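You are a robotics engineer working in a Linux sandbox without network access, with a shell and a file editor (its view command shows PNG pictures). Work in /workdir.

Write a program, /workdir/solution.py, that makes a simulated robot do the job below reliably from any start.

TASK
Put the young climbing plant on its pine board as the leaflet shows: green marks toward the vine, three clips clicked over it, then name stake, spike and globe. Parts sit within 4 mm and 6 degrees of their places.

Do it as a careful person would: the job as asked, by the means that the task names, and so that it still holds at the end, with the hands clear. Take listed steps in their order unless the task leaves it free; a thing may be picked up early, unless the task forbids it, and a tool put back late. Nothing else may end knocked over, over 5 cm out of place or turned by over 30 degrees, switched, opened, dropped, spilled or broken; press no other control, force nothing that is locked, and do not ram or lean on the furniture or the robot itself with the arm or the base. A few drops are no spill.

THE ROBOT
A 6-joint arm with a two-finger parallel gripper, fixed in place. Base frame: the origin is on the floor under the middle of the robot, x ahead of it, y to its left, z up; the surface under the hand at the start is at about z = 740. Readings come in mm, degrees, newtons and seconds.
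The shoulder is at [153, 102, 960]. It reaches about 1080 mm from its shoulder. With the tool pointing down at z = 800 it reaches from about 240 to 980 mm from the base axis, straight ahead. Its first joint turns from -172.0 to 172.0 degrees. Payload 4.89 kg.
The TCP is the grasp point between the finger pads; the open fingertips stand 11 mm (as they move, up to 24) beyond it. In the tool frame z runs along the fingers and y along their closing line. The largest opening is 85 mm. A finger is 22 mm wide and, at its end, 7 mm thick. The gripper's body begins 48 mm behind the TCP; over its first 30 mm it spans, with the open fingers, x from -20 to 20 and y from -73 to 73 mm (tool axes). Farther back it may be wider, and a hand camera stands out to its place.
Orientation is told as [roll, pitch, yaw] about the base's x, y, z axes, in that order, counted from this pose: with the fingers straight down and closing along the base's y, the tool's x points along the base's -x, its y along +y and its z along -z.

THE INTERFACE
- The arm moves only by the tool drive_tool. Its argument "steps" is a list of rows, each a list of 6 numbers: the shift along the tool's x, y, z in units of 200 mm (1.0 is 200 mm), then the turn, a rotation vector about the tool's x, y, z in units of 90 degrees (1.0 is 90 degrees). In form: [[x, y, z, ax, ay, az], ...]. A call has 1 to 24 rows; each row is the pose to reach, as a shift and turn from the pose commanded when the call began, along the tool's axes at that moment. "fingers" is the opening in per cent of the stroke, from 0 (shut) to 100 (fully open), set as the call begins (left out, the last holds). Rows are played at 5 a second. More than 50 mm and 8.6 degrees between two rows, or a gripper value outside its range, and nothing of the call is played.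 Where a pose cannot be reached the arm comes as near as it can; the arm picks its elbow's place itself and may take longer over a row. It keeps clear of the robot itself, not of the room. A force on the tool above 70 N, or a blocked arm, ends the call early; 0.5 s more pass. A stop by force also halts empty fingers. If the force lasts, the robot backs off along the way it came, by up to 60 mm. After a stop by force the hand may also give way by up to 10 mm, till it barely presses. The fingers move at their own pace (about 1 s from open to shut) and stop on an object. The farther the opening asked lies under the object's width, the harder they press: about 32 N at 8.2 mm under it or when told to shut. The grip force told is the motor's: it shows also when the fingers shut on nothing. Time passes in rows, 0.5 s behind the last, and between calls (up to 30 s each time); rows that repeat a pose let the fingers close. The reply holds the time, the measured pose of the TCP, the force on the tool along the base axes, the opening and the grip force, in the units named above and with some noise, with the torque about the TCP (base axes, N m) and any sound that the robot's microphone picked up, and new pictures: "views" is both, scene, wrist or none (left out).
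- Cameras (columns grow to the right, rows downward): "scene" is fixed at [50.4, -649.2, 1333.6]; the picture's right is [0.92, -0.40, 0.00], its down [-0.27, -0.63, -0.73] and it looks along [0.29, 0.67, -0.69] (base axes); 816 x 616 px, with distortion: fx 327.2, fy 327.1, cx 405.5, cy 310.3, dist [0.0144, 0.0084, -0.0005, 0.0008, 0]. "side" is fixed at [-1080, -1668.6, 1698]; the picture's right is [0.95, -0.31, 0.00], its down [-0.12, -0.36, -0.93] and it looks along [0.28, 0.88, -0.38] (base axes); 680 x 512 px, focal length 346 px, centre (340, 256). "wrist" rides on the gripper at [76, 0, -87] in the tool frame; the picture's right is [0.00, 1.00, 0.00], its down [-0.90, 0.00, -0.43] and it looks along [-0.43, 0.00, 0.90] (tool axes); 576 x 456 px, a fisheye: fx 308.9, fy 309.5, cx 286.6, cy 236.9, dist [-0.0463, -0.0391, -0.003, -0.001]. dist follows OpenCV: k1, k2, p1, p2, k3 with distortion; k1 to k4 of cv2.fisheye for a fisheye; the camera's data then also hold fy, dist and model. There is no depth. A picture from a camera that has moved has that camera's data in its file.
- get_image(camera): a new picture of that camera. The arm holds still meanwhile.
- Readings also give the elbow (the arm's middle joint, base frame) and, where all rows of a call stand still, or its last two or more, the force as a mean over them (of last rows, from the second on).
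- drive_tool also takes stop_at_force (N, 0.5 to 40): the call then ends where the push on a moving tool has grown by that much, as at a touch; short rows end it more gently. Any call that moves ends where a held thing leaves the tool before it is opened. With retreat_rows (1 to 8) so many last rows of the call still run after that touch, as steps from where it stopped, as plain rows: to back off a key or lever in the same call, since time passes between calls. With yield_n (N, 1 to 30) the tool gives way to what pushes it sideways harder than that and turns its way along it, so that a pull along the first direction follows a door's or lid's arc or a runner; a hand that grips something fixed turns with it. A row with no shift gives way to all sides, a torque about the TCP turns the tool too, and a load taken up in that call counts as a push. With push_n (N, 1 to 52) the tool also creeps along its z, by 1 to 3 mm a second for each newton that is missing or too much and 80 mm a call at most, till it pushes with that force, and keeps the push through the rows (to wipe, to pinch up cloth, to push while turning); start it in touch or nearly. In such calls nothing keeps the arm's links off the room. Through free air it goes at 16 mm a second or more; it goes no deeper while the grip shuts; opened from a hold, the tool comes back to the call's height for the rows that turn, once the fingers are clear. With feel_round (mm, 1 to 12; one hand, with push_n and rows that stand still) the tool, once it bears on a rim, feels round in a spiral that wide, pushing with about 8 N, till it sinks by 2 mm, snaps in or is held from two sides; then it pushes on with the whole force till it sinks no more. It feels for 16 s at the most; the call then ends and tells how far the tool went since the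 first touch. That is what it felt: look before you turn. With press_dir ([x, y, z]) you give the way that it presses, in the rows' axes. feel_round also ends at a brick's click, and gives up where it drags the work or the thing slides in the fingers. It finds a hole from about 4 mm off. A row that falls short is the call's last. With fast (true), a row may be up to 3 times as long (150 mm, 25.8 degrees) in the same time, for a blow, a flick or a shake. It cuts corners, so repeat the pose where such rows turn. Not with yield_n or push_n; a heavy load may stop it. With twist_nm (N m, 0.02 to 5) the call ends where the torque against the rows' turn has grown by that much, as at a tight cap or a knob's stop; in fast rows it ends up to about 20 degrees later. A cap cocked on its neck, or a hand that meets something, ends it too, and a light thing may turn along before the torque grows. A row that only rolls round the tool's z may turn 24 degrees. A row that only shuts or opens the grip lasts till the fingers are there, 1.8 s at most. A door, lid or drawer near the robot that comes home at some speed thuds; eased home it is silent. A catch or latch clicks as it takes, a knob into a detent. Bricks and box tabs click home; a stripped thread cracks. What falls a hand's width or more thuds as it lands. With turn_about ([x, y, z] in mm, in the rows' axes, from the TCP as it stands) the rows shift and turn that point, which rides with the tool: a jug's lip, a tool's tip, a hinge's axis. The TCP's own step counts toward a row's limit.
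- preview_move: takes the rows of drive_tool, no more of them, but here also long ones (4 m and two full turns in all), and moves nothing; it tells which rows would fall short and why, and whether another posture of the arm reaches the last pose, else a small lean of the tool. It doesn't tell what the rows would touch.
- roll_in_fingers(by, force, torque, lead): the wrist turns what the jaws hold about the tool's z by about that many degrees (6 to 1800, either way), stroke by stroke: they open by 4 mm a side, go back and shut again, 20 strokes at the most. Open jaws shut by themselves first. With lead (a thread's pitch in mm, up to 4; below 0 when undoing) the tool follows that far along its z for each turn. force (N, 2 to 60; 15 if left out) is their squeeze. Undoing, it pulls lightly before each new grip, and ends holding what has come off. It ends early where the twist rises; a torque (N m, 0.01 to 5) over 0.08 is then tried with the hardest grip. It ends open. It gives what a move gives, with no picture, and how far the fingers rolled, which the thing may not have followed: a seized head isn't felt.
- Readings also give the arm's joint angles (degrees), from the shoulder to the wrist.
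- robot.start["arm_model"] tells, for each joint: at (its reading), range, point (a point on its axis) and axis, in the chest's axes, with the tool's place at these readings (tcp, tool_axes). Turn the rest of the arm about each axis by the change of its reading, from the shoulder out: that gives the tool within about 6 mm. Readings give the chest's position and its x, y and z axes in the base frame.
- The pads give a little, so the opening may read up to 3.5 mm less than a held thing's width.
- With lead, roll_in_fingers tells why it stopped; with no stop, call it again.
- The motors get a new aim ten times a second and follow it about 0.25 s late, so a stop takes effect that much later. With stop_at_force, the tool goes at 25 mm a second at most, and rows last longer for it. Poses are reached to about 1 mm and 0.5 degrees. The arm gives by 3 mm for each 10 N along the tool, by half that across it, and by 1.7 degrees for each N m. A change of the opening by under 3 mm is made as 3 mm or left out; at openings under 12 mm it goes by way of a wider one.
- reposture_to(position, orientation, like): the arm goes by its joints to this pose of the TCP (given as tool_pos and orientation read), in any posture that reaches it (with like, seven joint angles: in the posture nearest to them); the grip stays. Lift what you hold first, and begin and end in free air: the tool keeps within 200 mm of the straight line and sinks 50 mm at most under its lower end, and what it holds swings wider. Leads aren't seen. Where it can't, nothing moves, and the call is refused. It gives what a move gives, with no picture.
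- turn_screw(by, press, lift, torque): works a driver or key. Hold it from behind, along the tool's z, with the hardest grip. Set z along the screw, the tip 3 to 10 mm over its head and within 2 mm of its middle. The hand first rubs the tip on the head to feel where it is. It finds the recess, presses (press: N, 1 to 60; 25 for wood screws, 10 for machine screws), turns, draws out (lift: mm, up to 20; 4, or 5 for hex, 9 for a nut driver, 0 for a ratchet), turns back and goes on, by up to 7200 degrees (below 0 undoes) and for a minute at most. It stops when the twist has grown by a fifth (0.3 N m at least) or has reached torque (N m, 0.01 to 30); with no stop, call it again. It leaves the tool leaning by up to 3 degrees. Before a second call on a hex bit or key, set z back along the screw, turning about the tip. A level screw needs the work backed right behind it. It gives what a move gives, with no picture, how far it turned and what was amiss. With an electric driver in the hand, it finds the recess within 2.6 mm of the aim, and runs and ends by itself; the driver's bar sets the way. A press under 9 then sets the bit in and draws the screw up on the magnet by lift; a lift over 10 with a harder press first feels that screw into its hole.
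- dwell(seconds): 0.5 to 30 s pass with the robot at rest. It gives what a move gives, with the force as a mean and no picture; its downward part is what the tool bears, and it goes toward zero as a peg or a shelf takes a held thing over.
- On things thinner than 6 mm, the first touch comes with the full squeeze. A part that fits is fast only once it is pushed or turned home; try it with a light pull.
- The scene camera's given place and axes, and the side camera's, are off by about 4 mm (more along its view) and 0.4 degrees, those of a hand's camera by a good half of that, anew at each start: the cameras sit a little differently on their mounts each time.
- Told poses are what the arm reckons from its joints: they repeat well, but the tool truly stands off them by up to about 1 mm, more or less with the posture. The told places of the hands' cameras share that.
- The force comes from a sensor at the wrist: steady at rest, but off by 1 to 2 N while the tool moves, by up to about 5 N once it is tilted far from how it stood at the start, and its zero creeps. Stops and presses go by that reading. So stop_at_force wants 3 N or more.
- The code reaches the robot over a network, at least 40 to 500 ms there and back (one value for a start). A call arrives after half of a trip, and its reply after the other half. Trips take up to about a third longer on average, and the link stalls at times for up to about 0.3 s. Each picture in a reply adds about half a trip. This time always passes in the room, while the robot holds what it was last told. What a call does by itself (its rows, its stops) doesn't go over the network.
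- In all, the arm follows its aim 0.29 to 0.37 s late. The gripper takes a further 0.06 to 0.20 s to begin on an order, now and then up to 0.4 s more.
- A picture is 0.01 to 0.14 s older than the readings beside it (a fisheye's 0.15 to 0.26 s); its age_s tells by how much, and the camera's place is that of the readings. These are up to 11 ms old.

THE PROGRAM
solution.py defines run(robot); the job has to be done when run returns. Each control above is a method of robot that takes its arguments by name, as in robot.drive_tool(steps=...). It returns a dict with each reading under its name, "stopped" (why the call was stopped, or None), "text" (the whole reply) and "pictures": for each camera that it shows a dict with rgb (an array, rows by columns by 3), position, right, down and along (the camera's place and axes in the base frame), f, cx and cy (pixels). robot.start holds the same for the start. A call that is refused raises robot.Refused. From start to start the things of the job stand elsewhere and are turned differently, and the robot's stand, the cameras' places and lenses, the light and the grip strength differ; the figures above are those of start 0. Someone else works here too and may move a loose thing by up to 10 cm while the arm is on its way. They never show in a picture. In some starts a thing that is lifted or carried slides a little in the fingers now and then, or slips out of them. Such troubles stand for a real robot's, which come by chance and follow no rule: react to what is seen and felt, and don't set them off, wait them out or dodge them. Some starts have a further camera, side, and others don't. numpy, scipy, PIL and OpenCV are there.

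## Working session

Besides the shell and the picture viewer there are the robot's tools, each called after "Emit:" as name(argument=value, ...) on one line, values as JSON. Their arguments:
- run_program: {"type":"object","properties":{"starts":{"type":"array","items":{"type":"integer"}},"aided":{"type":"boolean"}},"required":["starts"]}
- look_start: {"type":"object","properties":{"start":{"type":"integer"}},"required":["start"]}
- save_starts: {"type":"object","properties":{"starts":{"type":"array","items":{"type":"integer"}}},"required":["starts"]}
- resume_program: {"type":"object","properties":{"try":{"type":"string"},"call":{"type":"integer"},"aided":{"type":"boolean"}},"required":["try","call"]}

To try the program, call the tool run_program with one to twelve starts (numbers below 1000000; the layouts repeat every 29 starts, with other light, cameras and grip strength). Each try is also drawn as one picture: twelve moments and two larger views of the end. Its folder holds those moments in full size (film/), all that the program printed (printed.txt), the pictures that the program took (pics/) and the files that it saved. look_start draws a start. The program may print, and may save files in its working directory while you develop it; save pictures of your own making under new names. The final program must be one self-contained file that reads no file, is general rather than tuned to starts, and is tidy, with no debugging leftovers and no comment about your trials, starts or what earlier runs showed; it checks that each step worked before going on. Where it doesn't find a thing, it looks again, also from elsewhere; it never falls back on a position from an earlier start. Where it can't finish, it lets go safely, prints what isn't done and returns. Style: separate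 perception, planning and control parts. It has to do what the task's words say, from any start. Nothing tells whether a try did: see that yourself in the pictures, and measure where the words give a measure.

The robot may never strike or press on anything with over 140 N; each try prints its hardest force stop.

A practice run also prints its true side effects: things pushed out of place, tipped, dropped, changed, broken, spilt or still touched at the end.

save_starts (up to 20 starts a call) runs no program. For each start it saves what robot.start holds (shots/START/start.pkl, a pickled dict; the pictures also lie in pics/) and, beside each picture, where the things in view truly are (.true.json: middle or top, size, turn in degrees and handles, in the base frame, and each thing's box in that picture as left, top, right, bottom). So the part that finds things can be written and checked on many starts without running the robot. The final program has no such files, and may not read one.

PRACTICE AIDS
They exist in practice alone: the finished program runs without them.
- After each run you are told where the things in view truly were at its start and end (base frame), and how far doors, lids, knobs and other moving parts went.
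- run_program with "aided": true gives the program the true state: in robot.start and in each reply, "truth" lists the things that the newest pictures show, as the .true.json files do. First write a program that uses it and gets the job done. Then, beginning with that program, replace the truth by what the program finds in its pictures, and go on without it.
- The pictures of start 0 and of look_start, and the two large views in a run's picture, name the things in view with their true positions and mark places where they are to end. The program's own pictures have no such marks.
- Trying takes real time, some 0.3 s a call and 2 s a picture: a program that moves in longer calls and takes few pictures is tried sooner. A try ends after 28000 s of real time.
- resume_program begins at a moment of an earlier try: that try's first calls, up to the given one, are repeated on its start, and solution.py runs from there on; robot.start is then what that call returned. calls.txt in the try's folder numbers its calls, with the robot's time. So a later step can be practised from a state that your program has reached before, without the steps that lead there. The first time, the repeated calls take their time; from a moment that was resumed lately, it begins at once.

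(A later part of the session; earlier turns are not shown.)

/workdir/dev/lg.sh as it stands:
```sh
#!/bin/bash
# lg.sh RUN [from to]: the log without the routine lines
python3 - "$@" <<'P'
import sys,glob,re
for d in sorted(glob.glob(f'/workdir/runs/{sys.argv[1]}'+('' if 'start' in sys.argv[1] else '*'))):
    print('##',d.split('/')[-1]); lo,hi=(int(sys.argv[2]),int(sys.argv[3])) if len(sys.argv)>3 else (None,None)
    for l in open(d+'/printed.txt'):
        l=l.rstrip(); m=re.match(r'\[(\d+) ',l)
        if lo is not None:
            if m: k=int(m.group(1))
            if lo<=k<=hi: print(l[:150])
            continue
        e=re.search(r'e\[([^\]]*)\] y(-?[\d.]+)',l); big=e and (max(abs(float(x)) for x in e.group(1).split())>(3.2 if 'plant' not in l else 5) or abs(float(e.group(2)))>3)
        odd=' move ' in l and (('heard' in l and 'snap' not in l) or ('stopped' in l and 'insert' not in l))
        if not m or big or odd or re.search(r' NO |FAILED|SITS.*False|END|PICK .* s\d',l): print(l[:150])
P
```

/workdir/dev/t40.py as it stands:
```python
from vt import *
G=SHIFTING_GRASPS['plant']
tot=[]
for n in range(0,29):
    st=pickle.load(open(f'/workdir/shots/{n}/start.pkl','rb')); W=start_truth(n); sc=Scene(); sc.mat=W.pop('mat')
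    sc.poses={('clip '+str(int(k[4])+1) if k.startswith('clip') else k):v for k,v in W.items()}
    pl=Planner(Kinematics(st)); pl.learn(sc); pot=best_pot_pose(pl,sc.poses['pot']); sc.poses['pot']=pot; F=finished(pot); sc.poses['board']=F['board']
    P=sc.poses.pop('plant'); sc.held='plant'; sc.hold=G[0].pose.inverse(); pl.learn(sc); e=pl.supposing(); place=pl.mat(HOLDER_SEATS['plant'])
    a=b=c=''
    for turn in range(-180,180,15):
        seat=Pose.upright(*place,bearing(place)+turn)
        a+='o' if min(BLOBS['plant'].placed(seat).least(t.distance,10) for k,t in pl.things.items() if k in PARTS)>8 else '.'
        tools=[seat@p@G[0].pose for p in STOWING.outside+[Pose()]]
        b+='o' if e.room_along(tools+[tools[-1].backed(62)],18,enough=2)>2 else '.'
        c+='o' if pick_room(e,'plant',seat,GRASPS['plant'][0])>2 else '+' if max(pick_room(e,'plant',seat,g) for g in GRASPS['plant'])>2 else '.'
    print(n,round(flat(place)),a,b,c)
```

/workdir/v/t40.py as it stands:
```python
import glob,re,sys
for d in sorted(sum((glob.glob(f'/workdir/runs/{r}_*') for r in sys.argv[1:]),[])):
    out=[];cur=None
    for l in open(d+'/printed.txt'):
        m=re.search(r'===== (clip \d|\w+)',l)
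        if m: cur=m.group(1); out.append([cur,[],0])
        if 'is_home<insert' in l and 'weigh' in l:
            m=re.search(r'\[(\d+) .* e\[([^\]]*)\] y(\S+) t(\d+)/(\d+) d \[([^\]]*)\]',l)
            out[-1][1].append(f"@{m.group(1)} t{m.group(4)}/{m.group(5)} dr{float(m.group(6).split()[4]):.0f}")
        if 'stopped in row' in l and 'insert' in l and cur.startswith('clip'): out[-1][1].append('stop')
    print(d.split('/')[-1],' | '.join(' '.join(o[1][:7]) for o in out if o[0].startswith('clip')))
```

Emit:
run_program(starts=[124,125,126,127,128,129,130,131,132,133,134,135], aided=true)

```text
start 124: the program ran to its end; ended at 699 s after 378 calls; force stops 0; side effects: none; picture: runs/083_start124/film.png
truly, at the start (base frame, mm): filled nursery pot middle [743.0, -45.0, 811.0], turned 160.0 degrees; notched pine board middle [453.0, -15.0, 767.0], turned 47.0 degrees; young climbing plant middle [526.0, 120.0, 918.0], turned -43.0 degrees; white name stake middle [873.0, -387.0, 797.0], turned -43.0 degrees; clay watering spike middle [794.0, -213.0, 788.0], turned -76.0 degrees; blue watering globe middle [1008.0, -301.0, 797.0], turned -63.0 degrees; green vine clip middle [474.0, -91.0, 756.0], turned 98.0 degrees; green vine clip middle [800.0, -298.0, 756.0], turned 79.0 degrees; green vine clip middle [871.0, -120.0, 756.0], turned 96.0 degrees; staking kit board middle [682.0, -79.0, 761.0], turned -43.0 degrees
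truly, at the end (base frame, mm): filled nursery pot middle [741.0, -44.0, 811.0], turned 15.0 degrees; notched pine board middle [734.0, -15.0, 979.0], turned 15.0 degrees; young climbing plant middle [744.0, -52.0, 980.0], turned 14.0 degrees; white name stake middle [704.0, -88.0, 868.0], turned 15.0 degrees; clay watering spike middle [794.0, -59.0, 843.0], turned 13.0 degrees; blue watering globe middle [794.0, -59.0, 892.0], turned 22.0 degrees; green vine clip middle [738.0, -28.0, 1064.0], turned 15.0 degrees; green vine clip middle [738.0, -28.0, 994.0], turned 15.0 degrees; green vine clip middle [738.0, -27.0, 924.0], turned 15.0 degrees
truly, parts that move: mailer right inner wall turns from 90 (shut) to 0 (open) degrees: 0 at the start, 0 to 0 on the way, 0 at the end; mailer right front ear turns from 90 (shut) to 0 (open) degrees: -0 at the start, -0 to -0 on the way, -0 at the end; mailer right outer wall turns from 90 (shut) to 0 (open) degrees: -0 at the start, -0 to -0 on the way, -0 at the end; mailer front wall turns from 90 (shut) to 0 (open) degrees: 0 at the start, 0 to 0 on the way, 0 at the end; mailer left front ear turns from 90 (shut) to 0 (open) degrees: -0 at the start, -0 to -0 on the way, -0 at the end; mailer left inner wall turns from 90 (shut) to 0 (open) degrees: 0 at the start, 0 to 0 on the way, 0 at the end
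<insert<seat F [-0.2  0.3 -0.2] w 47.6 g 15.2 p [792.3, -71.4, 944.7] 
[374 689s]  move line<insert<seat F [-0.2  0.8  2.1] w 47.6 g 15.8 p [792.3, -71.1, 920.3] stopped in row 8: the force on the tool changed by as much as was aske
[375 691s]  move grip<release<insert F [-0.5  0.5  1.1] w 56.4 g 0.1 p [792.3, -71.1, 920.3] 
[377 693s] track pot ok 0.96/52 e[-0.5  1.3  0.7] y0.5 t0/0 sits<seat
[377 693s] track spike ok 1.0/41 e[-0.4  1.  -1.2] y0.0 t0/0 sits<seat
[377 693s] track globe ok 0.8/114 e[-0.2  3.4 -0.7] y0.0 t2/0 sits<seat
[377 693s] SITS globe True [0.6 2.5]
[378 699s] END cpu 83

start 125: the program ran to its end; ended at 937 s after 498 calls; force stops 0; side effects: none; picture: runs/083_start125/film.png
truly, at the start (base frame, mm): filled nursery pot middle [754.0, 244.0, 811.0], turned 166.0 degrees; notched pine board middle [581.0, 494.0, 767.0], turned 0.0 degrees; young climbing plant middle [729.0, 535.0, 918.0], turned -90.0 degrees; white name stake middle [603.0, -66.0, 797.0], turned -90.0 degrees; clay watering spike middle [537.0, 235.0, 788.0], turned 13.0 degrees; blue watering globe middle [730.0, -80.0, 797.0], turned 98.0 degrees; green vine clip middle [624.0, 425.0, 756.0], turned -48.0 degrees; green vine clip middle [534.0, 362.0, 756.0], turned 156.0 degrees; green vine clip middle [579.0, -136.0, 756.0], turned -165.0 degrees
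truly, at the end (base frame, mm): filled nursery pot middle [753.0, 244.0, 811.0], turned 17.0 degrees; notched pine board middle [744.0, 272.0, 979.0], turned 17.0 degrees; young climbing plant middle [755.0, 236.0, 980.0], turned 17.0 degrees; white name stake middle [718.0, 198.0, 868.0], turned 18.0 degrees; clay watering spike middle [806.0, 232.0, 843.0], turned 125.0 degrees; blue watering globe middle [807.0, 233.0, 892.0], turned -145.0 degrees; green vine clip middle [747.0, 260.0, 994.0], turned 17.0 degrees; green vine clip middle [747.0, 260.0, 924.0], turned 17.0 degrees; green vine clip middle [747.0, 260.0, 1064.0], turned 17.0 degrees
truly, parts that move: mailer front wall turns from 90 (shut) to 0 (open) degrees: 0 at the start, 0 to 0 on the way, 0 at the end; mailer left front ear turns from 90 (shut) to 0 (open) degrees: -0 at the start, -0 to -0 on the way, -0 at the end; mailer right front ear turns from 90 (shut) to 0 (open) degrees: -0 at the start, -0 to -0 on the way, -0 at the end; mailer right inner wall turns from 90 (shut) to 0 (open) degrees: 0 at the start, 0 to 0 on the way, 0 at the end; mailer right outer wall turns from 90 (shut) to 0 (open) degrees: -0 at the start, -0 to -0 on the way, -0 at the end; mailer left inner wall turns from 90 (shut) to 0 (open) degrees: 0 at the start, 0 to 0 on the way, 0 at the end; mailer left outer wall turns from 90 (shut) to 0 (open) degrees: -0 at the start, -0 to -0 on the way, -0 at the end
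ine<insert<seat F [5.  0.2 2.9] w 47.6 g 13.4 p [805.8, 221.0, 920.3] stopped in row 8: the force on the tool changed by as much as was aske
[495 929s]  move grip<release<insert F [4.7 0.3 2.5] w 56.8 g 0.0 p [805.8, 221.0, 920.3] 
[497 932s] track pot ok 0.98/48 e[-0.8  1.6 -0. ] y0.7 t0/0 sits<seat
[497 932s] track spike ok 0.96/34 e[-0.3  0.9 -1.1] y0.0 t0/0 sits<seat
[497 932s] track globe ok 0.85/116 e[-0.8  2.9 -0.4] y0.0 t3/0 sits<seat
[497 932s] SITS globe True [1.5 3.2]
[498 937s]  move rise<stand_clear F [-0.6 -0.1 -0.3] w 56.8 g 0.1 p [607.1, 124.0, 1260.3] 
[498 937s] END cpu 127

start 126: the program ran to its end; ended at 722 s after 379 calls; force stops 0; side effects: none; picture: runs/083_start126/film.png
truly, at the start (base frame, mm): filled nursery pot middle [704.0, -36.0, 811.0], turned -43.0 degrees; notched pine board middle [445.0, -4.0, 767.0], turned 47.0 degrees; young climbing plant middle [517.0, 131.0, 918.0], turned -43.0 degrees; white name stake middle [864.0, -375.0, 797.0], turned -43.0 degrees; clay watering spike middle [938.0, -128.0, 788.0], turned 87.0 degrees; blue watering globe middle [984.0, -197.0, 797.0], turned -164.0 degrees; green vine clip middle [812.0, -226.0, 756.0], turned 56.0 degrees; green vine clip middle [786.0, -163.0, 756.0], turned -81.0 degrees; green vine clip middle [779.0, -399.0, 754.0], turned 106.0 degrees
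truly, at the end (base frame, mm): filled nursery pot middle [705.0, -36.0, 811.0], turned 7.0 degrees; notched pine board middle [701.0, -6.0, 979.0], turned 8.0 degrees; young climbing plant middle [706.0, -43.0, 980.0], turned 7.0 degrees; white name stake middle [662.0, -74.0, 868.0], turned 7.0 degrees; clay watering spike middle [755.0, -58.0, 843.0], turned 150.0 degrees; blue watering globe middle [755.0, -57.0, 892.0], turned -102.0 degrees; green vine clip middle [703.0, -19.0, 994.0], turned 8.0 degrees; green vine clip middle [703.0, -19.0, 924.0], turned 8.0 degrees; green vine clip middle [703.0, -19.0, 1064.0], turned 8.0 degrees
truly, parts that move: mailer right front ear turns from 90 (shut) to 0 (open) degrees: -0 at the start, -0 to -0 on the way, -0 at the end; mailer right inner wall turns from 90 (shut) to 0 (open) degrees: 0 at the start, 0 to 0 on the way, 0 at the end; mailer right outer wall turns from 90 (shut) to 0 (open) degrees: -0 at the start, -0 to -0 on the way, -0 at the end; mailer front wall turns from 90 (shut) to 0 (open) degrees: 0 at the start, 0 to 0 on the way, 0 at the end; mailer left front ear turns from 90 (shut) to 0 (open) degrees: -0 at the start, -0 to -0 on the way, -0 at the end; mailer left inner wall turns from 90 (shut) to 0 (open) degrees: 0 at the start, 0 to 0 on the way, 0 at the end
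<insert<seat F [-3.1  2.6  3.3] w 47.7 g 14.3 p [752.2, -68.8, 924.8] stopped in row 9: the force on the tool changed by as much as was aske
[376 715s]  move grip<release<insert F [-3.4  2.8  2.8] w 56.7 g 0.1 p [752.2, -68.8, 924.8] 
[378 717s] track pot ok 0.89/54 e[-0.5  0.6 -0.6] y0.2 t0/0 sits<seat
[378 717s] track spike ok 0.93/43 e[ 0.1 -0.5 -2.1] y0.0 t1/0 sits<seat
[378 717s] track globe ok 0.96/113 e[ 0.4  1.1 -2. ] y0.0 t3/0 sits<seat
[378 717s] SITS globe True [0.2 3.1]
[379 722s]  move rise<stand_clear F [0.5 0.2 0.1] w 56.7 g 0.1 p [611.9, -101.3, 1260.2] 
[379 722s] END cpu 92

start 127: the program ran to its end; ended at 725 s after 374 calls; force stops 0; side effects: none; picture: runs/083_start127/film.png
truly, at the start (base frame, mm): filled nursery pot middle [798.0, -22.0, 811.0], turned 10.0 degrees; notched pine board middle [503.0, 8.0, 767.0], turned 46.0 degrees; young climbing plant middle [578.0, 142.0, 918.0], turned -44.0 degrees; white name stake middle [917.0, -370.0, 797.0], turned -44.0 degrees; clay watering spike middle [915.0, -223.0, 788.0], turned 64.0 degrees; blue watering globe middle [954.0, -334.0, 797.0], turned 133.0 degrees; green vine clip middle [842.0, -376.0, 756.0], turned 63.0 degrees; green vine clip middle [699.0, -231.0, 756.0], turned -71.0 degrees; green vine clip middle [886.0, -298.0, 756.0], turned -25.0 degrees; staking kit board middle [730.0, -60.0, 761.0], turned -44.0 degrees
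truly, at the end (base frame, mm): filled nursery pot middle [797.0, -22.0, 811.0], turned 5.0 degrees; notched pine board middle [794.0, 8.0, 979.0], turned 5.0 degrees; young climbing plant middle [797.0, -30.0, 980.0], turned 5.0 degrees; white name stake middle [753.0, -58.0, 868.0], turned 5.0 degrees; clay watering spike middle [846.0, -45.0, 843.0], turned 168.0 degrees; blue watering globe middle [847.0, -44.0, 892.0], turned -122.0 degrees; green vine clip middle [795.0, -5.0, 994.0], turned 5.0 degrees; green vine clip middle [795.0, -5.0, 924.0], turned 5.0 degrees; green vine clip middle [795.0, -5.0, 1064.0], turned 5.0 degrees
truly, parts that move: mailer right front ear turns from 90 (shut) to 0 (open) degrees: -0 at the start, -0 to -0 on the way, -0 at the end; mailer front wall turns from 90 (shut) to 0 (open) degrees: 0 at the start, 0 to 0 on the way, 0 at the end; mailer right outer wall turns from 90 (shut) to 0 (open) degrees: -0 at the start, -0 to -0 on the way, -0 at the end; mailer right inner wall turns from 90 (shut) to 0 (open) degrees: 0 at the start, 0 to 0 on the way, 0 at the end; mailer left front ear turns from 90 (shut) to 0 (open) degrees: -0 at the start, -0 to -0 on the way, -0 at the end; mailer left inner wall turns from 90 (shut) to 0 (open) degrees: 0 at the start, 0 to 0 on the way, 0 at the end; mailer left outer wall turns from 90 (shut) to 0 (open) degrees: -0 at the start, -0 to -0 on the way, -0 at the end
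<insert<seat F [-0.5 -2.9  2.9] w 47.6 g 13.3 p [842.9, -55.5, 920.3] stopped in row 9: the force on the tool changed by as much as was aske
[371 717s]  move grip<release<insert F [-0.6 -3.   2.2] w 56.4 g 0.0 p [842.9, -55.4, 920.4] 
[373 719s] track pot ok 0.93/56 e[-0.5  1.6  0.5] y0.7 t0/0 sits<seat
[373 719s] track spike ok 0.9/42 e[ 0.1  0.8 -1.5] y0.0 t0/0 sits<seat
[373 719s] track globe ok 0.9/114 e[ 0.6  2.8 -1.4] y0.0 t4/0 sits<seat
[373 719s] SITS globe True [0.8 3.6]
[374 724s]  move rise<stand_clear F [-0.2 -0.4  0. ] w 56.8 g 0.2 p [614.9, -81.4, 1259.6] 
[374 724s] END cpu 87

start 128: the program ran to its end; ended at 841 s after 436 calls; force stops 0; side effects: none; picture: runs/083_start128/film.png
truly, at the start (base frame, mm): filled nursery pot middle [599.0, -198.0, 811.0], turned -55.0 degrees; notched pine board middle [420.0, 50.0, 767.0], turned 0.0 degrees; young climbing plant middle [568.0, 90.0, 918.0], turned -90.0 degrees; white name stake middle [438.0, -510.0, 797.0], turned -90.0 degrees; clay watering spike middle [436.0, -454.0, 788.0], turned -10.0 degrees; blue watering globe middle [550.0, -545.0, 797.0], turned -175.0 degrees; green vine clip middle [674.0, -406.0, 756.0], turned -89.0 degrees; green vine clip middle [525.0, -381.0, 756.0], turned 20.0 degrees; green vine clip middle [447.0, -590.0, 753.0], turned 104.0 degrees
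truly, at the end (base frame, mm): filled nursery pot middle [631.0, -185.0, 811.0], turned -20.0 degrees; notched pine board middle [641.0, -156.0, 979.0], turned -19.0 degrees; young climbing plant middle [629.0, -193.0, 980.0], turned -20.0 degrees; white name stake middle [576.0, -200.0, 868.0], turned -20.0 degrees; clay watering spike middle [665.0, -228.0, 843.0], turned 122.0 degrees; blue watering globe middle [666.0, -227.0, 892.0], turned -65.0 degrees; green vine clip middle [637.0, -168.0, 924.0], turned -19.0 degrees; green vine clip middle [637.0, -168.0, 994.0], turned -19.0 degrees; green vine clip middle [637.0, -168.0, 1064.0], turned -19.0 degrees
e<insert<seat F [ 2.7 -0.3 -0.1] w 47.6 g 17.0 p [661.1, -232.2, 953.8] 
[432 832s]  move line<insert<seat F [2.7 0.  1.3] w 47.6 g 16.7 p [661.5, -231.4, 929.8] stopped in row 8: the force on the tool changed by as much as was aske
[433 834s]  move grip<release<insert F [2.5 0.3 0.6] w 56.3 g 0.0 p [661.5, -231.4, 929.9] 
[435 836s] track pot ok 0.82/74 e[ 1.   3.3 -1. ] y1.6 t0/0 sits<seat
[435 836s] track spike ok 0.8/45 e[ 2.6  3.3 -2. ] y0.0 t1/0 sits<seat
[435 836s] track globe ok 0.87/113 e[ 3.2  4.  -2.1] y0.0 t3/0 sits<seat
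[435 836s] SITS globe True [1.1 2.6]
[436 841s] END cpu 132

start 129: the program ran to its end; ended at 1083 s after 576 calls; force stops 0; side effects: none; picture: runs/083_start129/film.png
truly, at the start (base frame, mm): filled nursery pot middle [807.0, -131.0, 811.0], turned 140.0 degrees; notched pine board middle [510.0, -57.0, 767.0], turned 44.0 degrees; young climbing plant middle [587.0, 76.0, 918.0], turned -46.0 degrees; white name stake middle [914.0, -444.0, 797.0], turned -46.0 degrees; clay watering spike middle [875.0, -405.0, 788.0], turned -24.0 degrees; blue watering globe middle [1058.0, -270.0, 797.0], turned 97.0 degrees; green vine clip middle [766.0, 4.0, 756.0], turned 77.0 degrees; green vine clip middle [852.0, -302.0, 756.0], turned 123.0 degrees; green vine clip middle [790.0, -305.0, 756.0], turned -72.0 degrees; staking kit board middle [735.0, -130.0, 761.0], turned -46.0 degrees
truly, at the end (base frame, mm): filled nursery pot middle [800.0, -115.0, 811.0], turned -21.0 degrees; notched pine board middle [810.0, -88.0, 979.0], turned -20.0 degrees; young climbing plant middle [797.0, -123.0, 980.0], turned -24.0 degrees; white name stake middle [744.0, -130.0, 868.0], turned -20.0 degrees; clay watering spike middle [835.0, -159.0, 843.0], turned 50.0 degrees; blue watering globe middle [836.0, -159.0, 892.0], turned 131.0 degrees; green vine clip middle [805.0, -100.0, 994.0], turned -20.0 degrees; green vine clip middle [805.0, -100.0, 1064.0], turned -20.0 degrees; green vine clip middle [805.0, -100.0, 924.0], turned -20.0 degrees
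truly, parts that move: mailer front wall turns from 90 (shut) to 0 (open) degrees: 0 at the start, 0 to 0 on the way, 0 at the end; mailer left outer wall turns from 90 (shut) to 0 (open) degrees: -0 at the start, -0 to -0 on the way, -0 at the end; mailer right front ear turns from 90 (shut) to 0 (open) degrees: -0 at the start, -0 to -0 on the way, -0 at the end; mailer right inner wall turns from 90 (shut) to 0 (open) degrees: 0 at the start, 0 to 0 on the way, 0 at the end; mailer left inner wall turns from 90 (shut) to 0 (open) degrees: 0 at the start, 0 to 0 on the way, 0 at the end; mailer right outer wall turns from 90 (shut) to 0 (open) degrees: -0 at the start, -0 to -0 on the way, -0 at the end
 [-4.7  0.8  2.6] w 47.7 g 17.4 p [827.3, -167.1, 921.6] stopped in row 8: the force on the tool changed by as much as was aske
[573 1077s]  move grip<release<insert F [-4.8  0.5  2. ] w 56.3 g 0.1 p [827.3, -167.0, 921.6] 
[575 1079s] track pot ok 0.69/250 e[ 0.8  1.1 -0.4] y1.5 t0/0 sits<seat
[575 1079s] track spike ok 0.93/44 e[ 0.6  1.3 -1.7] y0.0 t1/0 sits<seat
[575 1079s] track globe ok 0.93/115 e[ 0.2  0.5 -0.6] y0.0 t1/0 sits<seat
[575 1079s] SITS globe True [1.2 0.5]
[576 1083s]  move rise<stand_clear F [-0.2  0.6  0.4] w 56.3 g 0.1 p [600.0, -154.8, 1260.1] 
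[576 1083s] END cpu 123

start 130: the program ran to its end; ended at 782 s after 396 calls; force stops 0; side effects: none; picture: runs/083_start130/film.png
truly, at the start (base frame, mm): filled nursery pot middle [575.0, -260.0, 811.0], turned -90.0 degrees; notched pine board middle [420.0, -50.0, 767.0], turned 0.0 degrees; young climbing plant middle [568.0, -10.0, 918.0], turned -90.0 degrees; white name stake middle [438.0, -610.0, 797.0], turned -90.0 degrees; clay watering spike middle [450.0, -717.0, 754.0], turned -176.0 degrees; blue watering globe middle [569.0, -598.0, 797.0], turned 139.0 degrees; green vine clip middle [478.0, -409.0, 756.0], turned -13.0 degrees; green vine clip middle [513.0, -499.0, 756.0], turned 96.0 degrees; green vine clip middle [396.0, -441.0, 756.0], turned 164.0 degrees; staking kit board middle [530.0, -260.0, 761.0], turned -90.0 degrees
truly, at the end (base frame, mm): filled nursery pot middle [607.0, -276.0, 811.0], turned -24.0 degrees; notched pine board middle [619.0, -249.0, 979.0], turned -24.0 degrees; young climbing plant middle [604.0, -284.0, 980.0], turned -24.0 degrees; white name stake middle [551.0, -287.0, 868.0], turned -24.0 degrees; clay watering spike middle [639.0, -321.0, 843.0], turned 28.0 degrees; blue watering globe middle [640.0, -321.0, 892.0], turned -115.0 degrees; green vine clip middle [614.0, -260.0, 924.0], turned -24.0 degrees; green vine clip middle [614.0, -261.0, 1064.0], turned -24.0 degrees; green vine clip middle [614.0, -261.0, 994.0], turned -24.0 degrees
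t<seat F [ 0.5 -1.1 -1.6] w 47.6 g 14.1 p [630.6, -329.4, 944.6] 
[392 772s]  move line<insert<seat F [ 0.9 -1.   0.5] w 47.6 g 14.0 p [631.1, -329.6, 920.0] stopped in row 9: the force on the tool changed by as much as was aske
[393 774s]  move grip<release<insert F [ 0.6 -0.9 -0.1] w 56.4 g 0.2 p [631.0, -329.6, 920.0] 
[395 776s] track pot ok 0.94/57 e[ 0.8  0.4 -0.1] y0.9 t0/0 sits<seat
[395 776s] track spike ok 0.95/39 e[ 1.   0.5 -1.8] y0.0 t0/0 sits<seat
[395 776s] track globe ok 0.86/117 e[ 1.9  1.7 -1.5] y0.0 t2/0 sits<seat
[395 776s] SITS globe True [0.9 2.4]
[396 782s] END cpu 103

start 131: the program ran to its end; ended at 858 s after 439 calls; force stops 0; side effects: none; picture: runs/083_start131/film.png
truly, at the start (base frame, mm): filled nursery pot middle [674.0, 45.0, 811.0], turned -149.0 degrees; notched pine board middle [403.0, 49.0, 767.0], turned 45.0 degrees; young climbing plant middle [476.0, 185.0, 918.0], turned -20.0 degrees; white name stake middle [812.0, -334.0, 797.0], turned -45.0 degrees; clay watering spike middle [798.0, -78.0, 788.0], turned -110.0 degrees; blue watering globe middle [847.0, -246.0, 797.0], turned -129.0 degrees; green vine clip middle [753.0, -385.0, 754.0], turned 151.0 degrees; green vine clip middle [764.0, -229.0, 756.0], turned 124.0 degrees; green vine clip middle [877.0, -68.0, 756.0], turned 87.0 degrees; staking kit board middle [629.0, -21.0, 761.0], turned -45.0 degrees
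truly, at the end (base frame, mm): filled nursery pot middle [674.0, 46.0, 811.0], turned 5.0 degrees; notched pine board middle [671.0, 76.0, 979.0], turned 5.0 degrees; young climbing plant middle [674.0, 39.0, 980.0], turned 5.0 degrees; white name stake middle [630.0, 10.0, 868.0], turned 5.0 degrees; clay watering spike middle [723.0, 23.0, 843.0], turned 95.0 degrees; blue watering globe middle [723.0, 24.0, 892.0], turned -24.0 degrees; green vine clip middle [672.0, 63.0, 994.0], turned 5.0 degrees; green vine clip middle [672.0, 63.0, 1064.0], turned 5.0 degrees; green vine clip middle [672.0, 63.0, 924.0], turned 5.0 degrees
<insert<seat F [ 1.4  0.3 -1. ] w 47.7 g 10.6 p [718.9, 12.1, 944.4] 
[435 849s]  move line<insert<seat F [ 1.7  0.4 -0.2] w 47.7 g 11.1 p [719.5, 12.0, 920.5] stopped in row 9: the force on the tool changed by as much as was aske
[436 850s]  move grip<release<insert F [ 1.4  0.6 -0.4] w 56.8 g 0.0 p [719.5, 12.0, 920.5] 
[438 852s] track pot ok 0.93/52 e[-1.4  2.4  1. ] y0.8 t0/0 sits<seat
[438 852s] track spike ok 0.92/37 e[ 0.   1.4 -0.9] y0.0 t0/0 sits<seat
[438 852s] track globe ok 0.87/117 e[ 0.9  2.7 -0.5] y0.0 t3/0 sits<seat
[438 852s] SITS globe True [0.7 2.6]
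[439 858s] END cpu 113

start 132: the program ran to its end; ended at 776 s after 371 calls; force stops 0; side effects: none; picture: runs/083_start132/film.png
truly, at the start (base frame, mm): filled nursery pot middle [611.0, 248.0, 811.0], turned 168.0 degrees; notched pine board middle [330.0, 250.0, 767.0], turned 47.0 degrees; young climbing plant middle [401.0, 386.0, 918.0], turned -43.0 degrees; white name stake middle [755.0, -116.0, 797.0], turned -43.0 degrees; clay watering spike middle [659.0, 37.0, 788.0], turned -104.0 degrees; blue watering globe middle [836.0, -8.0, 797.0], turned 152.0 degrees; green vine clip middle [738.0, 34.0, 756.0], turned 60.0 degrees; green vine clip middle [544.0, 47.0, 756.0], turned -53.0 degrees; green vine clip middle [626.0, -64.0, 756.0], turned -61.0 degrees; staking kit board middle [559.0, 189.0, 761.0], turned -43.0 degrees
truly, at the end (base frame, mm): filled nursery pot middle [605.0, 251.0, 811.0], turned 26.0 degrees; notched pine board middle [592.0, 277.0, 979.0], turned 26.0 degrees; young climbing plant middle [608.0, 244.0, 980.0], turned 27.0 degrees; white name stake middle [577.0, 200.0, 868.0], turned 26.0 degrees; clay watering spike middle [660.0, 246.0, 843.0], turned 25.0 degrees; blue watering globe middle [660.0, 247.0, 892.0], turned -97.0 degrees; green vine clip middle [598.0, 266.0, 924.0], turned 26.0 degrees; green vine clip middle [598.0, 266.0, 994.0], turned 26.0 degrees; green vine clip middle [598.0, 266.0, 1064.0], turned 26.0 degrees
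line<insert<seat F [ 2.1 -0.3  0.5] w 47.6 g 17.7 p [660.5, 234.5, 945.5] 
[367 766s]  move line<insert<seat F [2.2 0.3 2.7] w 47.6 g 17.4 p [660.8, 234.7, 921.2] stopped in row 8: the force on the tool changed by as much as was aske
[368 768s]  move grip<release<insert F [2.3 0.1 1.5] w 56.6 g 0.0 p [660.8, 234.7, 921.2] 
[370 770s] track pot ok 0.96/57 e[-0.4  1.4  1.2] y0.4 t0/0 sits<seat
[370 770s] track spike ok 0.97/39 e[-0.3  1.9 -0.9] y0.0 t1/0 sits<seat
[370 770s] track globe ok 0.81/117 e[-0.   3.1 -0.2] y0.0 t2/0 sits<seat
[370 770s] SITS globe True [1.1 2.3]
[371 776s] END cpu 96

start 133: the program ran to its end; ended at 819 s after 376 calls; force stops 0; side effects: none; picture: runs/083_start133/film.png
truly, at the start (base frame, mm): filled nursery pot middle [456.0, 501.0, 811.0], turned -43.0 degrees; notched pine board middle [197.0, 533.0, 767.0], turned 47.0 degrees; young climbing plant middle [270.0, 668.0, 918.0], turned -43.0 degrees; white name stake middle [617.0, 161.0, 797.0], turned -43.0 degrees; clay watering spike middle [590.0, 411.0, 788.0], turned 123.0 degrees; blue watering globe middle [723.0, 190.0, 797.0], turned 47.0 degrees; green vine clip middle [267.0, 539.0, 756.0], turned -121.0 degrees; green vine clip middle [308.0, 532.0, 756.0], turned 44.0 degrees; green vine clip middle [594.0, 76.0, 753.0], turned 138.0 degrees
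truly, at the end (base frame, mm): filled nursery pot middle [454.0, 504.0, 811.0], turned 61.0 degrees; notched pine board middle [428.0, 518.0, 979.0], turned 62.0 degrees; young climbing plant middle [462.0, 499.0, 980.0], turned 60.0 degrees; white name stake middle [460.0, 446.0, 868.0], turned 62.0 degrees; clay watering spike middle [501.0, 532.0, 843.0], turned -155.0 degrees; blue watering globe middle [500.0, 533.0, 892.0], turned 178.0 degrees; green vine clip middle [439.0, 512.0, 994.0], turned 62.0 degrees; green vine clip middle [439.0, 512.0, 924.0], turned 62.0 degrees; green vine clip middle [439.0, 512.0, 1064.0], turned 62.0 degrees
truly, parts that move: mailer left front ear turns from 90 (shut) to 0 (open) degrees: -0 at the start, -0 to -0 on the way, -0 at the end; mailer front wall turns from 90 (shut) to 0 (open) degrees: 0 at the start, 0 to 0 on the way, 0 at the end; mailer left outer wall turns from 90 (shut) to 0 (open) degrees: -0 at the start, -0 to -0 on the way, -0 at the end; mailer left inner wall turns from 90 (shut) to 0 (open) degrees: 0 at the start, 0 to 0 on the way, 0 at the end; mailer right front ear turns from 90 (shut) to 0 (open) degrees: -0 at the start, -0 to -0 on the way, -0 at the end; mailer right inner wall turns from 90 (shut) to 0 (open) degrees: 0 at the start, 0 to 0 on the way, 0 at the end; mailer right outer wall turns from 90 (shut) to 0 (open) degrees: -0 at the start, -0 to -0 on the way, -0 at the end
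nsert<seat F [ 0.8 -0.5 -2.1] w 47.5 g 11.7 p [508.5, 522.4, 944.7] 
[372 808s]  move line<insert<seat F [ 1.1 -0.4 -1. ] w 47.5 g 11.6 p [508.9, 522.6, 922.0] stopped in row 8: the force on the tool changed by as much as was aske
[373 810s]  move grip<release<insert F [ 0.8 -0.2 -1.6] w 56.9 g 0.1 p [508.9, 522.6, 922.0] 
[375 813s] track pot ok 0.95/54 e[-1.3  1.   1. ] y1.0 t0/0 sits<seat
[375 813s] track spike ok 1.0/38 e[-1.3  1.4 -0.9] y0.0 t0/0 sits<seat
[375 813s] track globe ok 0.87/119 e[-2.3  2.7 -0.1] y0.0 t3/0 sits<seat
[375 813s] SITS globe True [1.4 3.4]
[376 819s] END cpu 101

start 134: the program ran to its end; ended at 716 s after 370 calls; force stops 0; side effects: none; picture: runs/083_start134/film.png
truly, at the start (base frame, mm): filled nursery pot middle [510.0, -614.0, 811.0], turned 9.0 degrees; notched pine board middle [320.0, -350.0, 767.0], turned 0.0 degrees; young climbing plant middle [468.0, -310.0, 918.0], turned -90.0 degrees; white name stake middle [338.0, -910.0, 797.0], turned -90.0 degrees; clay watering spike middle [430.0, -761.0, 788.0], turned -34.0 degrees; blue watering globe middle [534.0, -828.0, 797.0], turned -37.0 degrees; green vine clip middle [385.0, -438.0, 756.0], turned -89.0 degrees; green vine clip middle [278.0, -685.0, 756.0], turned 112.0 degrees; green vine clip middle [377.0, -708.0, 756.0], turned 142.0 degrees; staking kit board middle [430.0, -560.0, 761.0], turned -90.0 degrees
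truly, at the end (base frame, mm): filled nursery pot middle [509.0, -613.0, 811.0], turned -53.0 degrees; notched pine board middle [532.0, -595.0, 979.0], turned -53.0 degrees; young climbing plant middle [502.0, -619.0, 980.0], turned -53.0 degrees; white name stake middle [454.0, -596.0, 868.0], turned -53.0 degrees; clay watering spike middle [516.0, -668.0, 843.0], turned 26.0 degrees; blue watering globe middle [516.0, -668.0, 892.0], turned 9.0 degrees; green vine clip middle [522.0, -603.0, 994.0], turned -53.0 degrees; green vine clip middle [522.0, -603.0, 1064.0], turned -53.0 degrees; green vine clip middle [522.0, -603.0, 924.0], turned -53.0 degrees
ert<seat F [-1.6  0.5 -1.1] w 47.6 g 18.7 p [505.6, -670.9, 945.7] 
[366 706s]  move line<insert<seat F [-1.6  0.2 -0.6] w 47.6 g 17.8 p [505.7, -670.9, 921.1] stopped in row 9: the force on the tool changed by as much as was aske
[367 708s]  move grip<release<insert F [-1.8  0.  -1.1] w 56.3 g 0.1 p [505.7, -670.9, 921.1] 
[369 710s] track pot ok 0.91/56 e[ 1.3 -0.1  0.5] y0.6 t0/0 sits<seat
[369 710s] track spike ok 1.0/40 e[ 0.3 -0.4 -0.7] y0.0 t0/0 sits<seat
[369 710s] track globe ok 0.84/116 e[ 2.8 -0.3 -0.3] y0.0 t3/0 sits<seat
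[369 710s] SITS globe True [1.2 2.7]
[370 716s] END cpu 81

start 135: the program ran to its end; ended at 826 s after 412 calls; force stops 0; side effects: none; picture: runs/083_start135/film.png
truly, at the start (base frame, mm): filled nursery pot middle [774.0, -58.0, 811.0], turned -149.0 degrees; notched pine board middle [446.0, 9.0, 767.0], turned 44.0 degrees; young climbing plant middle [524.0, 141.0, 918.0], turned -46.0 degrees; white name stake middle [851.0, -379.0, 797.0], turned -46.0 degrees; clay watering spike middle [777.0, -235.0, 788.0], turned -34.0 degrees; blue watering globe middle [966.0, -230.0, 797.0], turned 145.0 degrees; green vine clip middle [837.0, -470.0, 754.0], turned -117.0 degrees; green vine clip middle [695.0, -205.0, 756.0], turned 21.0 degrees; green vine clip middle [617.0, -206.0, 756.0], turned 85.0 degrees
truly, at the end (base frame, mm): filled nursery pot middle [775.0, -57.0, 811.0], turned -1.0 degrees; notched pine board middle [775.0, -28.0, 979.0], turned -1.0 degrees; young climbing plant middle [775.0, -66.0, 980.0], turned -1.0 degrees; white name stake middle [726.0, -89.0, 868.0], turned -1.0 degrees; clay watering spike middle [821.0, -86.0, 843.0], turned 70.0 degrees; blue watering globe middle [821.0, -85.0, 892.0], turned -147.0 degrees; green vine clip middle [775.0, -41.0, 1064.0], turned -1.0 degrees; green vine clip middle [775.0, -41.0, 924.0], turned -1.0 degrees; green vine clip middle [775.0, -41.0, 994.0], turned -1.0 degrees
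nsert<seat F [ 0.2  1.6 -0.2] w 47.6 g 20.0 p [816.3, -96.3, 944.0] 
[408 816s]  move line<insert<seat F [-0.1  1.6  0.6] w 47.6 g 20.5 p [816.5, -96.2, 919.5] stopped in row 9: the force on the tool changed by as much as was aske
[409 818s]  move grip<release<insert F [-0.4  1.8 -0.4] w 56.4 g 0.0 p [816.5, -96.2, 919.5] 
[411 820s] track pot ok 0.98/57 e[ 0.   1.1 -0.6] y0.2 t0/0 sits<seat
[411 820s] track spike ok 1.0/39 e[ 0.7  0.9 -2.4] y0.0 t0/0 sits<seat
[411 820s] track globe ok 0.83/118 e[ 1.6  2.9 -2. ] y0.0 t3/0 sits<seat
[411 820s] SITS globe True [0.5 3.4]
[412 826s] END cpu 110
```

```bash
cd /workdir; ls runs/083_start129; bash dev/lg.sh 083 | grep -v "track globe\|track spike\|END" | cut -c1-150 | head -90
```

```text
calls.txt
film
film.png
meta.pkl
pics
printed.txt
solution.py
## 083_start124
[11 16s] find clip 1 ok 0.95/77 e[-0.6 -3.6 -0.2] y0.5 t90/90 find_bench
[31 83s] PICK clip 1 s14 tilt 0 room 25
[153 313s] PICK clip 2 s3 tilt 0 room 15
[220 434s] PICK clip 3 s3 tilt 0 room 20

## 083_start125
[11 16s] find clip 2 ok 0.91/75 e[-1.2 -1.8 -0.9] y4.2 t85/90 find_bench
[11 16s] find clip 3 ok 0/0 e[ 1.4 -2.2 -4.4] y0.8 t80/90 find_bench
[30 80s] PICK clip 2 s29 tilt 0 room 11
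[114 233s]  move travel<seat<fit_clip F [3.3 0.  0.9] w 0.0 g 22.2 p [753.2, 87.3, 860.6] stopped in row 11: the held thing left the tool; the command
clip 1: it slipped out of the fingers
[130 260s] find clip 1 NO 0.57/48  refind<search
[138 285s] PICK clip 1 s28 tilt 0 room 11
[152 309s]  move line<put_down<set_aside F [-0.5 -0.3  1.2] w 24.9 g 0.1 p [629.9, 88.8, 787.0] stopped in row 6: the held thing left the tool; the co
clip 1: it slipped out of the fingers
[172 347s] track clip 3 ok 1.0/56 e[ 7.8 -9.5 -3.7] y0.3 t90/90 follow<pick
[172 347s] track clip 1 NO 0.0/142 e[ 41.5 -53.1  -0.1] y2.1 t90/90 pick<pick
[172 347s] PICK FAILED
[174 352s] track clip 1 NO 0.0/150 e[ 41.5 -53.1  -0.1] y2.1 t90/90 look_closely<locate
[179 361s] track clip 3 ok 0.98/64 e[ 11.5 -14.1  -4.3] y-0.1 t89/90 follow<pick
[208 402s] track board ok 0.83/69 e[-1.9  4.3 -0.2] y0.8 t89/89 sits<seat
[208 402s] track clip 1 ok 0.81/77 e[-3.6  5.8 -2.9] y1.4 t86/89 sits<seat
[212 419s] track clip 1 ok 0.79/91 e[-2.4  0.4 -0.8] y3.4 t85/89 click<fit_clip
[255 500s] track clip 2 ok 0.75/72 e[-2.8  4.4 -2.6] y0.5 t87/90 sits<seat
[270 552s] track clip 3 NO 0.76/126 e[ 11.5 -14.1  -4.3] y-0.1 t89/90 look_closely<locate
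[272 555s] PICK clip 3 s0 tilt 0 room 23
clip 3: the clip 3 does not go in

## 083_start126
[13 24s] find pot ok 0.94/221 e[-1.  -4.5 -0. ] y-0.1 t0/0 find_bench
[13 24s] find board ok 0.95/128 e[-0.8 -5.3 -0.7] y-0.4 t-0/0 find_bench
[13 24s] find clip 1 ok 0.9/76 e[-0.9 -5.6 -0.2] y-0.4 t90/90 find_bench
[13 24s] find clip 2 ok 0.96/68 e[-2.3 -4.7 -0.4] y-0.1 t90/90 find_bench
[13 24s] find clip 3 ok 0.86/65 e[-1.2 -4.5  0.4] y-3.1 t71/77 find_bench
[13 24s] find stake ok 1.0/54 e[-1.4 -5.5 -0.6] y-0.5 t2/3 find_bench
[13 24s] find spike ok 0.9/45 e[-1.5 -6.  -0.5] y0.0 t0/0 find_bench
[13 24s] find globe ok 1.0/54 e[-2.3 -5.1 -0.1] y0.0 t0/0 find_bench
[20 57s] track clip 1 ok 0.68/26 e[-4.  -0.1 -0. ] y2.7 t90/90 follow<turn_pot
[20 57s] track clip 2 ok 0.9/84 e[-4.9  0.9 -0.1] y0.1 t90/90 follow<turn_pot
[31 82s] PICK clip 1 s18 tilt 0 room 14
[47 106s]  move line<put_down<set_aside F [ 0.3 -1.1  0.4] w 12.0 g 28.4 p [671.9, -212.6, 777.6] stopped in row 8: the force on the tool changed by a
[51 112s] PICK clip 2 s30 tilt 0 room 12
[63 133s] track clip 3 ok 0.88/134 e[-0.8 -2.4 -3.6] y-1.6 t73/77 follow<put_down
[75 158s] track board ok 0.83/170 e[-0.  -2.4 -3.6] y-0.3 t0/0 pick<pick
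[78 163s]  move line<pick<pick F [-0.5  2.1  0.1] w 50.4 g 0.2 p [460.2, -17.7, 775.3] stopped in row 6: the force on the tool changed by as much as w
[127 252s] track clip 2 ok 0.95/58 e[ 8.6 -6.5 -5.4] y-0.2 t88/90 follow<pick
[222 447s] PICK clip 3 s1 tilt 0 room 39

## 083_start127
[11 16s] find clip 1 ok 0.88/46 e[ 0.   2.1 -5.7] y-0.6 t84/90 find_bench
[11 16s] find clip 3 ok 0.83/63 e[ 1.5  2.  -8.8] y-0.6 t86/90 find_bench
[29 74s] PICK clip 1 s0 tilt 0 room 60
[32 78s] track clip 3 ok 0.92/116 e[-0.2 -0.2 -3.7] y-1.1 t90/90 follow<pick
[149 304s] PICK clip 2 s1 tilt 0 room 21
[159 319s] weigh clip 2 0.92/204 e[ 0.6  0.1 -3.6] y-0.7 t88/90 d [ 0.2 -0.1  0.2 -0.8 -0.5 -0.4] pick<pick
[202 392s] track clip 2 ok 0.94/82 e[-0.6  4.  -2. ] y-0.2 t88/89 sits<seat
[217 441s] PICK clip 3 s26 tilt 0 room 12

## 083_start128
[11 17s] find pot ok 0.95/221 e[-3.3  0.2 -1.5] y0.2 t0/0 find_bench
[11 17s] find board ok 0.97/243 e[-4.5 -0.2 -1.3] y0.2 t-0/0 find_bench
[11 17s] find clip 1 ok 0.61/46 e[-2.4 -0.2 -6.8] y-0.6 t85/90 find_bench
[11 17s] find clip 2 ok 0.81/22 e[-2.1 -0.4 -5.3] y-0.1 t86/90 find_bench
[11 17s] find clip 3 NO 0.82/26  find_bench
[11 17s] find stake ok 0.82/17 e[-3.9 -1.3  0. ] y-1.2 t3/3 find_bench
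[29 77s] PICK clip 2 s0 tilt 0 room 57
[150 302s] PICK clip 2 s17 tilt 0 room 14
[203 390s] track clip 2 ok 0.98/72 e[ 2.1  3.6 -2.3] y0.4 t90/90 sits<seat
[224 433s] FALLEN clip 3 NO 0.89/74  refind<search
[232 455s] find clip 3 NO 0.85/88  refind<locate
[232 455s] FALLEN clip 3 NO 0.86/88  refind<locate
[232 455s] PICK clip 3 s15 tilt 0 room 19
clip 3: the clip 3 does not go in
[313 621s] track clip 3 ok 0.84/76 e[ 2.   4.1 -2.7] y-0.4 t89/90 sits<seat
[426 823s] track pot ok 0.76/92 e[ 0.5  3.4 -0.3] y1.0 t0/0 sight_seat<insert
[435 836s] track pot ok 0.82/74 e[ 1.   3.3 -1. ] y1.6 t0/0 sits<seat

## 083_start129
[11 17s] find clip 2 ok 0.67/24 e[-0.7 -3.6 -0.3] y0.7 t90/90 find_bench
[31 82s] PICK clip 2 s42 tilt 0 room 4
[52 127s] PICK clip 3 s1 tilt 0 room 12
[186 345s]  move line<put_down<set_aside F [-1.5  1.4  1. ] w 12.2 g 29.1 p [799.4, -323.5, 777.1] stopped in row 9: the force on the tool changed by 
clip 1: the clip 1 does not go in
[272 506s] track clip 2 ok 0.91/87 e[ 2.4  5.1 -2.3] y0.9 t87/89 sits<seat
[320 607s] track clip 3 ok 0.95/80 e[ 1.4  4.1 -2.1] y0.1 t88/90 sits<seat
[337 654s] PICK stake s28 tilt 0 room 14
[350 683s] weigh stake 1.0/107 e[ 0.8  0.8 -0.5] y23.4 t59/59 d [ 0.1 -0.  -0.2  0.2  0.2 -1.1] put_down<set_aside
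[359 701s] track stake ok 0.85/168 e[-4.7  7.3 15.3] y-43.0 t69/90 look_closely<locate
[361 706s] track stake ok 0.67/162 e[1.1 4.  2. ] y-41.0 t82/90 look_closely<locate
```

```bash
cd /workdir; python3 v/t40.py 083; for s in 125 128 129; do echo "## $s"; grep -B45 "does not go in" runs/083_start$s/printed.txt | grep "weigh\|board\|stopped\|not go\|PICK" | cut -c1-150; done
```

```text
083_start124 @136 t90/90 dr1 | @203 t90/91 dr0 | @270 t89/90 dr0
083_start125 @205 t90/90 dr1 | @252 t89/89 dr4 | @320 t90/91 dr1 @342 t89/91 dr1 @395 t90/90 dr3
083_start126 @152 t90/90 dr0 | @198 t89/90 dr0 | stop @269 t90/91 dr2
083_start127 @131 t89/91 dr0 | @199 t90/90 dr0 | @266 t90/91 dr1
083_start128 @132 t90/90 dr1 | @200 t90/91 dr1 | @310 t90/91 dr1
083_start129 @153 t90/86 dr0 stop @173 t90/86 dr0 @222 t89/90 dr1 | @269 t89/90 dr4 | @317 t89/88 dr1
083_start130 stop @153 t89/90 dr1 @171 t89/90 dr1 | @217 t90/90 dr0 | @262 t90/91 dr1
083_start131 @134 t89/91 dr0 | @207 t89/91 dr0 | @275 t90/90 dr1
083_start132 @175 t90/93 dr5 | @219 t90/91 dr3 | @264 t89/90 dr0
083_start133 @137 t89/89 dr0 | @216 t90/90 dr0 | stop @268 t90/89 dr2
083_start134 @168 t90/90 dr0 | @215 t90/90 dr0 | @261 t89/91 dr0
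083_start135 stop @189 t90/87 dr2 | @234 t90/91 dr1 | @305 t90/91 dr0
## 125
[284 577s] weigh clip 3 0.86/235 e[-0.2 -0.6 -1.6] y-0.7 t90/89 d [ 0.8 -0.2 -1.1 -0.1 -1.  -0.5] put_down<set_aside
[292 588s] PICK clip 3 0 tilt 0 room 20
[302 605s] weigh clip 3 0/0 e[-2.1 -0.5 -0.6] y-0.4 t90/90 d [ 0.   0.  -0.5  0.   0.   0. ] pick<pick
[304 611s] weigh clip 3 0/0 e[-0.  -1.4 -0.1] y0.2 t90/90 d [ 0.   0.  -0.5  0.   0.   0. ] insert<seat
[304 611s] track board ok 0.77/74 e[-1.2  0.1 -0.6] y0.8 t90/90 sight_seat<insert
[308 615s] weigh clip 3 0/0 e[-0.2 -1.8 -1.6] y-0.3 t89/90 d [ 0.   0.  -1.1  0.   0.9  0. ] insert<seat
[308 615s] track board ok 0.73/77 e[-1.2  1.2 -1. ] y0.9 t90/90 sight_seat<insert
[320 631s] weigh clip 3 0/0 e[-0.4 -1.7 -0.8] y0.4 t90/91 d [ 0.   0.  -1.1  0.   0.9  0. ] is_home<insert
[320 631s] track board ok 0.75/78 e[-1.3  2.1 -0.9] y1.0 t89/89 sight_seat<is_home
[330 643s] weigh clip 3 0/0 e[ 0.2 -2.1 -0.8] y0.4 t89/91 d [ 0.   0.  -1.2  0.   1.2  0. ] insert<seat
[330 643s] track board ok 0.68/84 e[-0.5  0.9 -0.9] y0.9 t90/90 sight_seat<insert
[342 659s] weigh clip 3 0/0 e[-0.6 -2.  -1.4] y0.5 t89/91 d [ 0.   0.  -1.1  0.   0.9  0. ] is_home<insert
[342 659s] track board ok 0.7/78 e[-1.6  2.1 -1.1] y1.0 t89/89 sight_seat<is_home
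[354 680s] weigh clip 3 0/0 e[-2.8 -0.2 -0.4] y-0.2 t89/89 d [ 0.   0.  -1.8  0.   2.1  0. ] put_down<set_aside
clip 3: the clip 3 does not go in
## 128
[200 386s] track board ok 0.8/56 e[-0.1 -0.4 -0.4] y0.4 t89/89 sight_seat<is_home
[203 390s] track board ok 0.8/82 e[ 0.3 -0.4 -1.1] y0.5 t89/90 sits<seat
[207 405s] track board ok 0.88/105 e[ 1.7 -1.1 -0.6] y0.1 t89/90 sight_seat<click
[232 455s] PICK clip 3 s15 tilt 0 room 19
[243 491s] weigh clip 3 0.92/242 e[ 0.5  1.2 -1.7] y-0.3 t73/88 d [ 1.4 -0.   0.4  0.9 -2.2  0. ] pick<pick
[246 502s] weigh clip 3 0.94/242 e[ 0.4  0.6 -2.2] y0.4 t89/91 d [ 1.4  0.   0.5  1.4 -2.8 -0. ] put_down<set_aside
[255 520s] PICK clip 3 0 tilt 0 room 20
[265 537s] weigh clip 3 0/0 e[-0.6  2.  -1.2] y-0.0 t89/90 d [0.  0.  0.7 0.  0.  0. ] pick<pick
[267 543s] weigh clip 3 0/0 e[-0.6 -0.5 -1.5] y0.4 t82/86 d [ 0.   0.  -4.3  0.   8.1  0. ] insert<seat
[267 543s] track board ok 0.75/80 e[ 0.8 -0.5 -1.5] y0.7 t90/90 sight_seat<insert
[269 548s] weigh clip 3 0/0 e[-1.5  2.  -1.6] y0.1 t77/82 d [-0.   0.  -4.7  0.   8.7  0. ] put_down<set_aside
clip 3: the clip 3 does not go in
## 129
[125 257s] PICK clip 1 0 tilt 0 room 12
[135 274s] weigh clip 1 0/0 e[-0.5  0.2  0.2] y0.1 t90/86 d [ 0.   0.  -0.6  0.   0.   0. ] pick<pick
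[137 279s] weigh clip 1 0/0 e[ 0.  -0.9  0.2] y0.4 t89/85 d [ 0.   0.  -0.8  0.   0.3  0. ] insert<seat
[137 279s] track board ok 0.94/33 e[ 0.2  1.2 -1.2] y0.7 t90/89 sight_seat<insert
[141 283s] weigh clip 1 0/0 e[ 0.1 -0.4  0. ] y0.5 t89/86 d [-0.   0.  -1.2  0.   0.9  0. ] insert<seat
[141 283s] track board ok 0.83/28 e[-0.5 -0.3 -1.1] y0.7 t90/89 sight_seat<insert
[153 299s] weigh clip 1 0/0 e[ 0.5 -0.6  0.3] y0.1 t90/86 d [ 0.   0.  -0.8  0.   0.3  0. ] is_home<insert
[153 299s] track board ok 0.67/27 e[ 0.2 -3.2 -0.4] y-0.2 t90/89 sight_seat<is_home
[163 312s] weigh clip 1 0/0 e[-0.2 -0.2  0.1] y-0.2 t89/87 d [ 0.   0.  -0.8  0.   0.3  0. ] insert<seat
[163 312s] track board ok 0.8/27 e[ 0.7  0.6 -1.3] y0.6 t89/89 sight_seat<insert
[172 325s]  move line<insert<seat F [-3.8 -0.8  1.4] w 12.2 g 29.1 p [793.7, -134.0, 944.5] stopped in row 2: the force on the tool changed by as much
[173 325s] weigh clip 1 0/0 e[-0.  -1.   0.4] y-0.1 t90/86 d [ 0.   0.  -0.8  0.   0.3  0. ] is_home<insert
[173 325s] track board ok 0.85/27 e[-0.3 -0.6 -0.8] y0.8 t89/89 sight_seat<is_home
[182 338s] weigh clip 1 0/0 e[-0.4 -0.2  0.2] y-0.1 t90/86 d [-0.   0.  -1.2  0.   0.9  0. ] put_down<set_aside
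[186 345s]  move line<put_down<set_aside F [-1.5  1.4  1. ] w 12.2 g 29.1 p [799.4, -323.5, 777.1] stopped in row 9: the force on the tool changed by 
clip 1: the clip 1 does not go in
```

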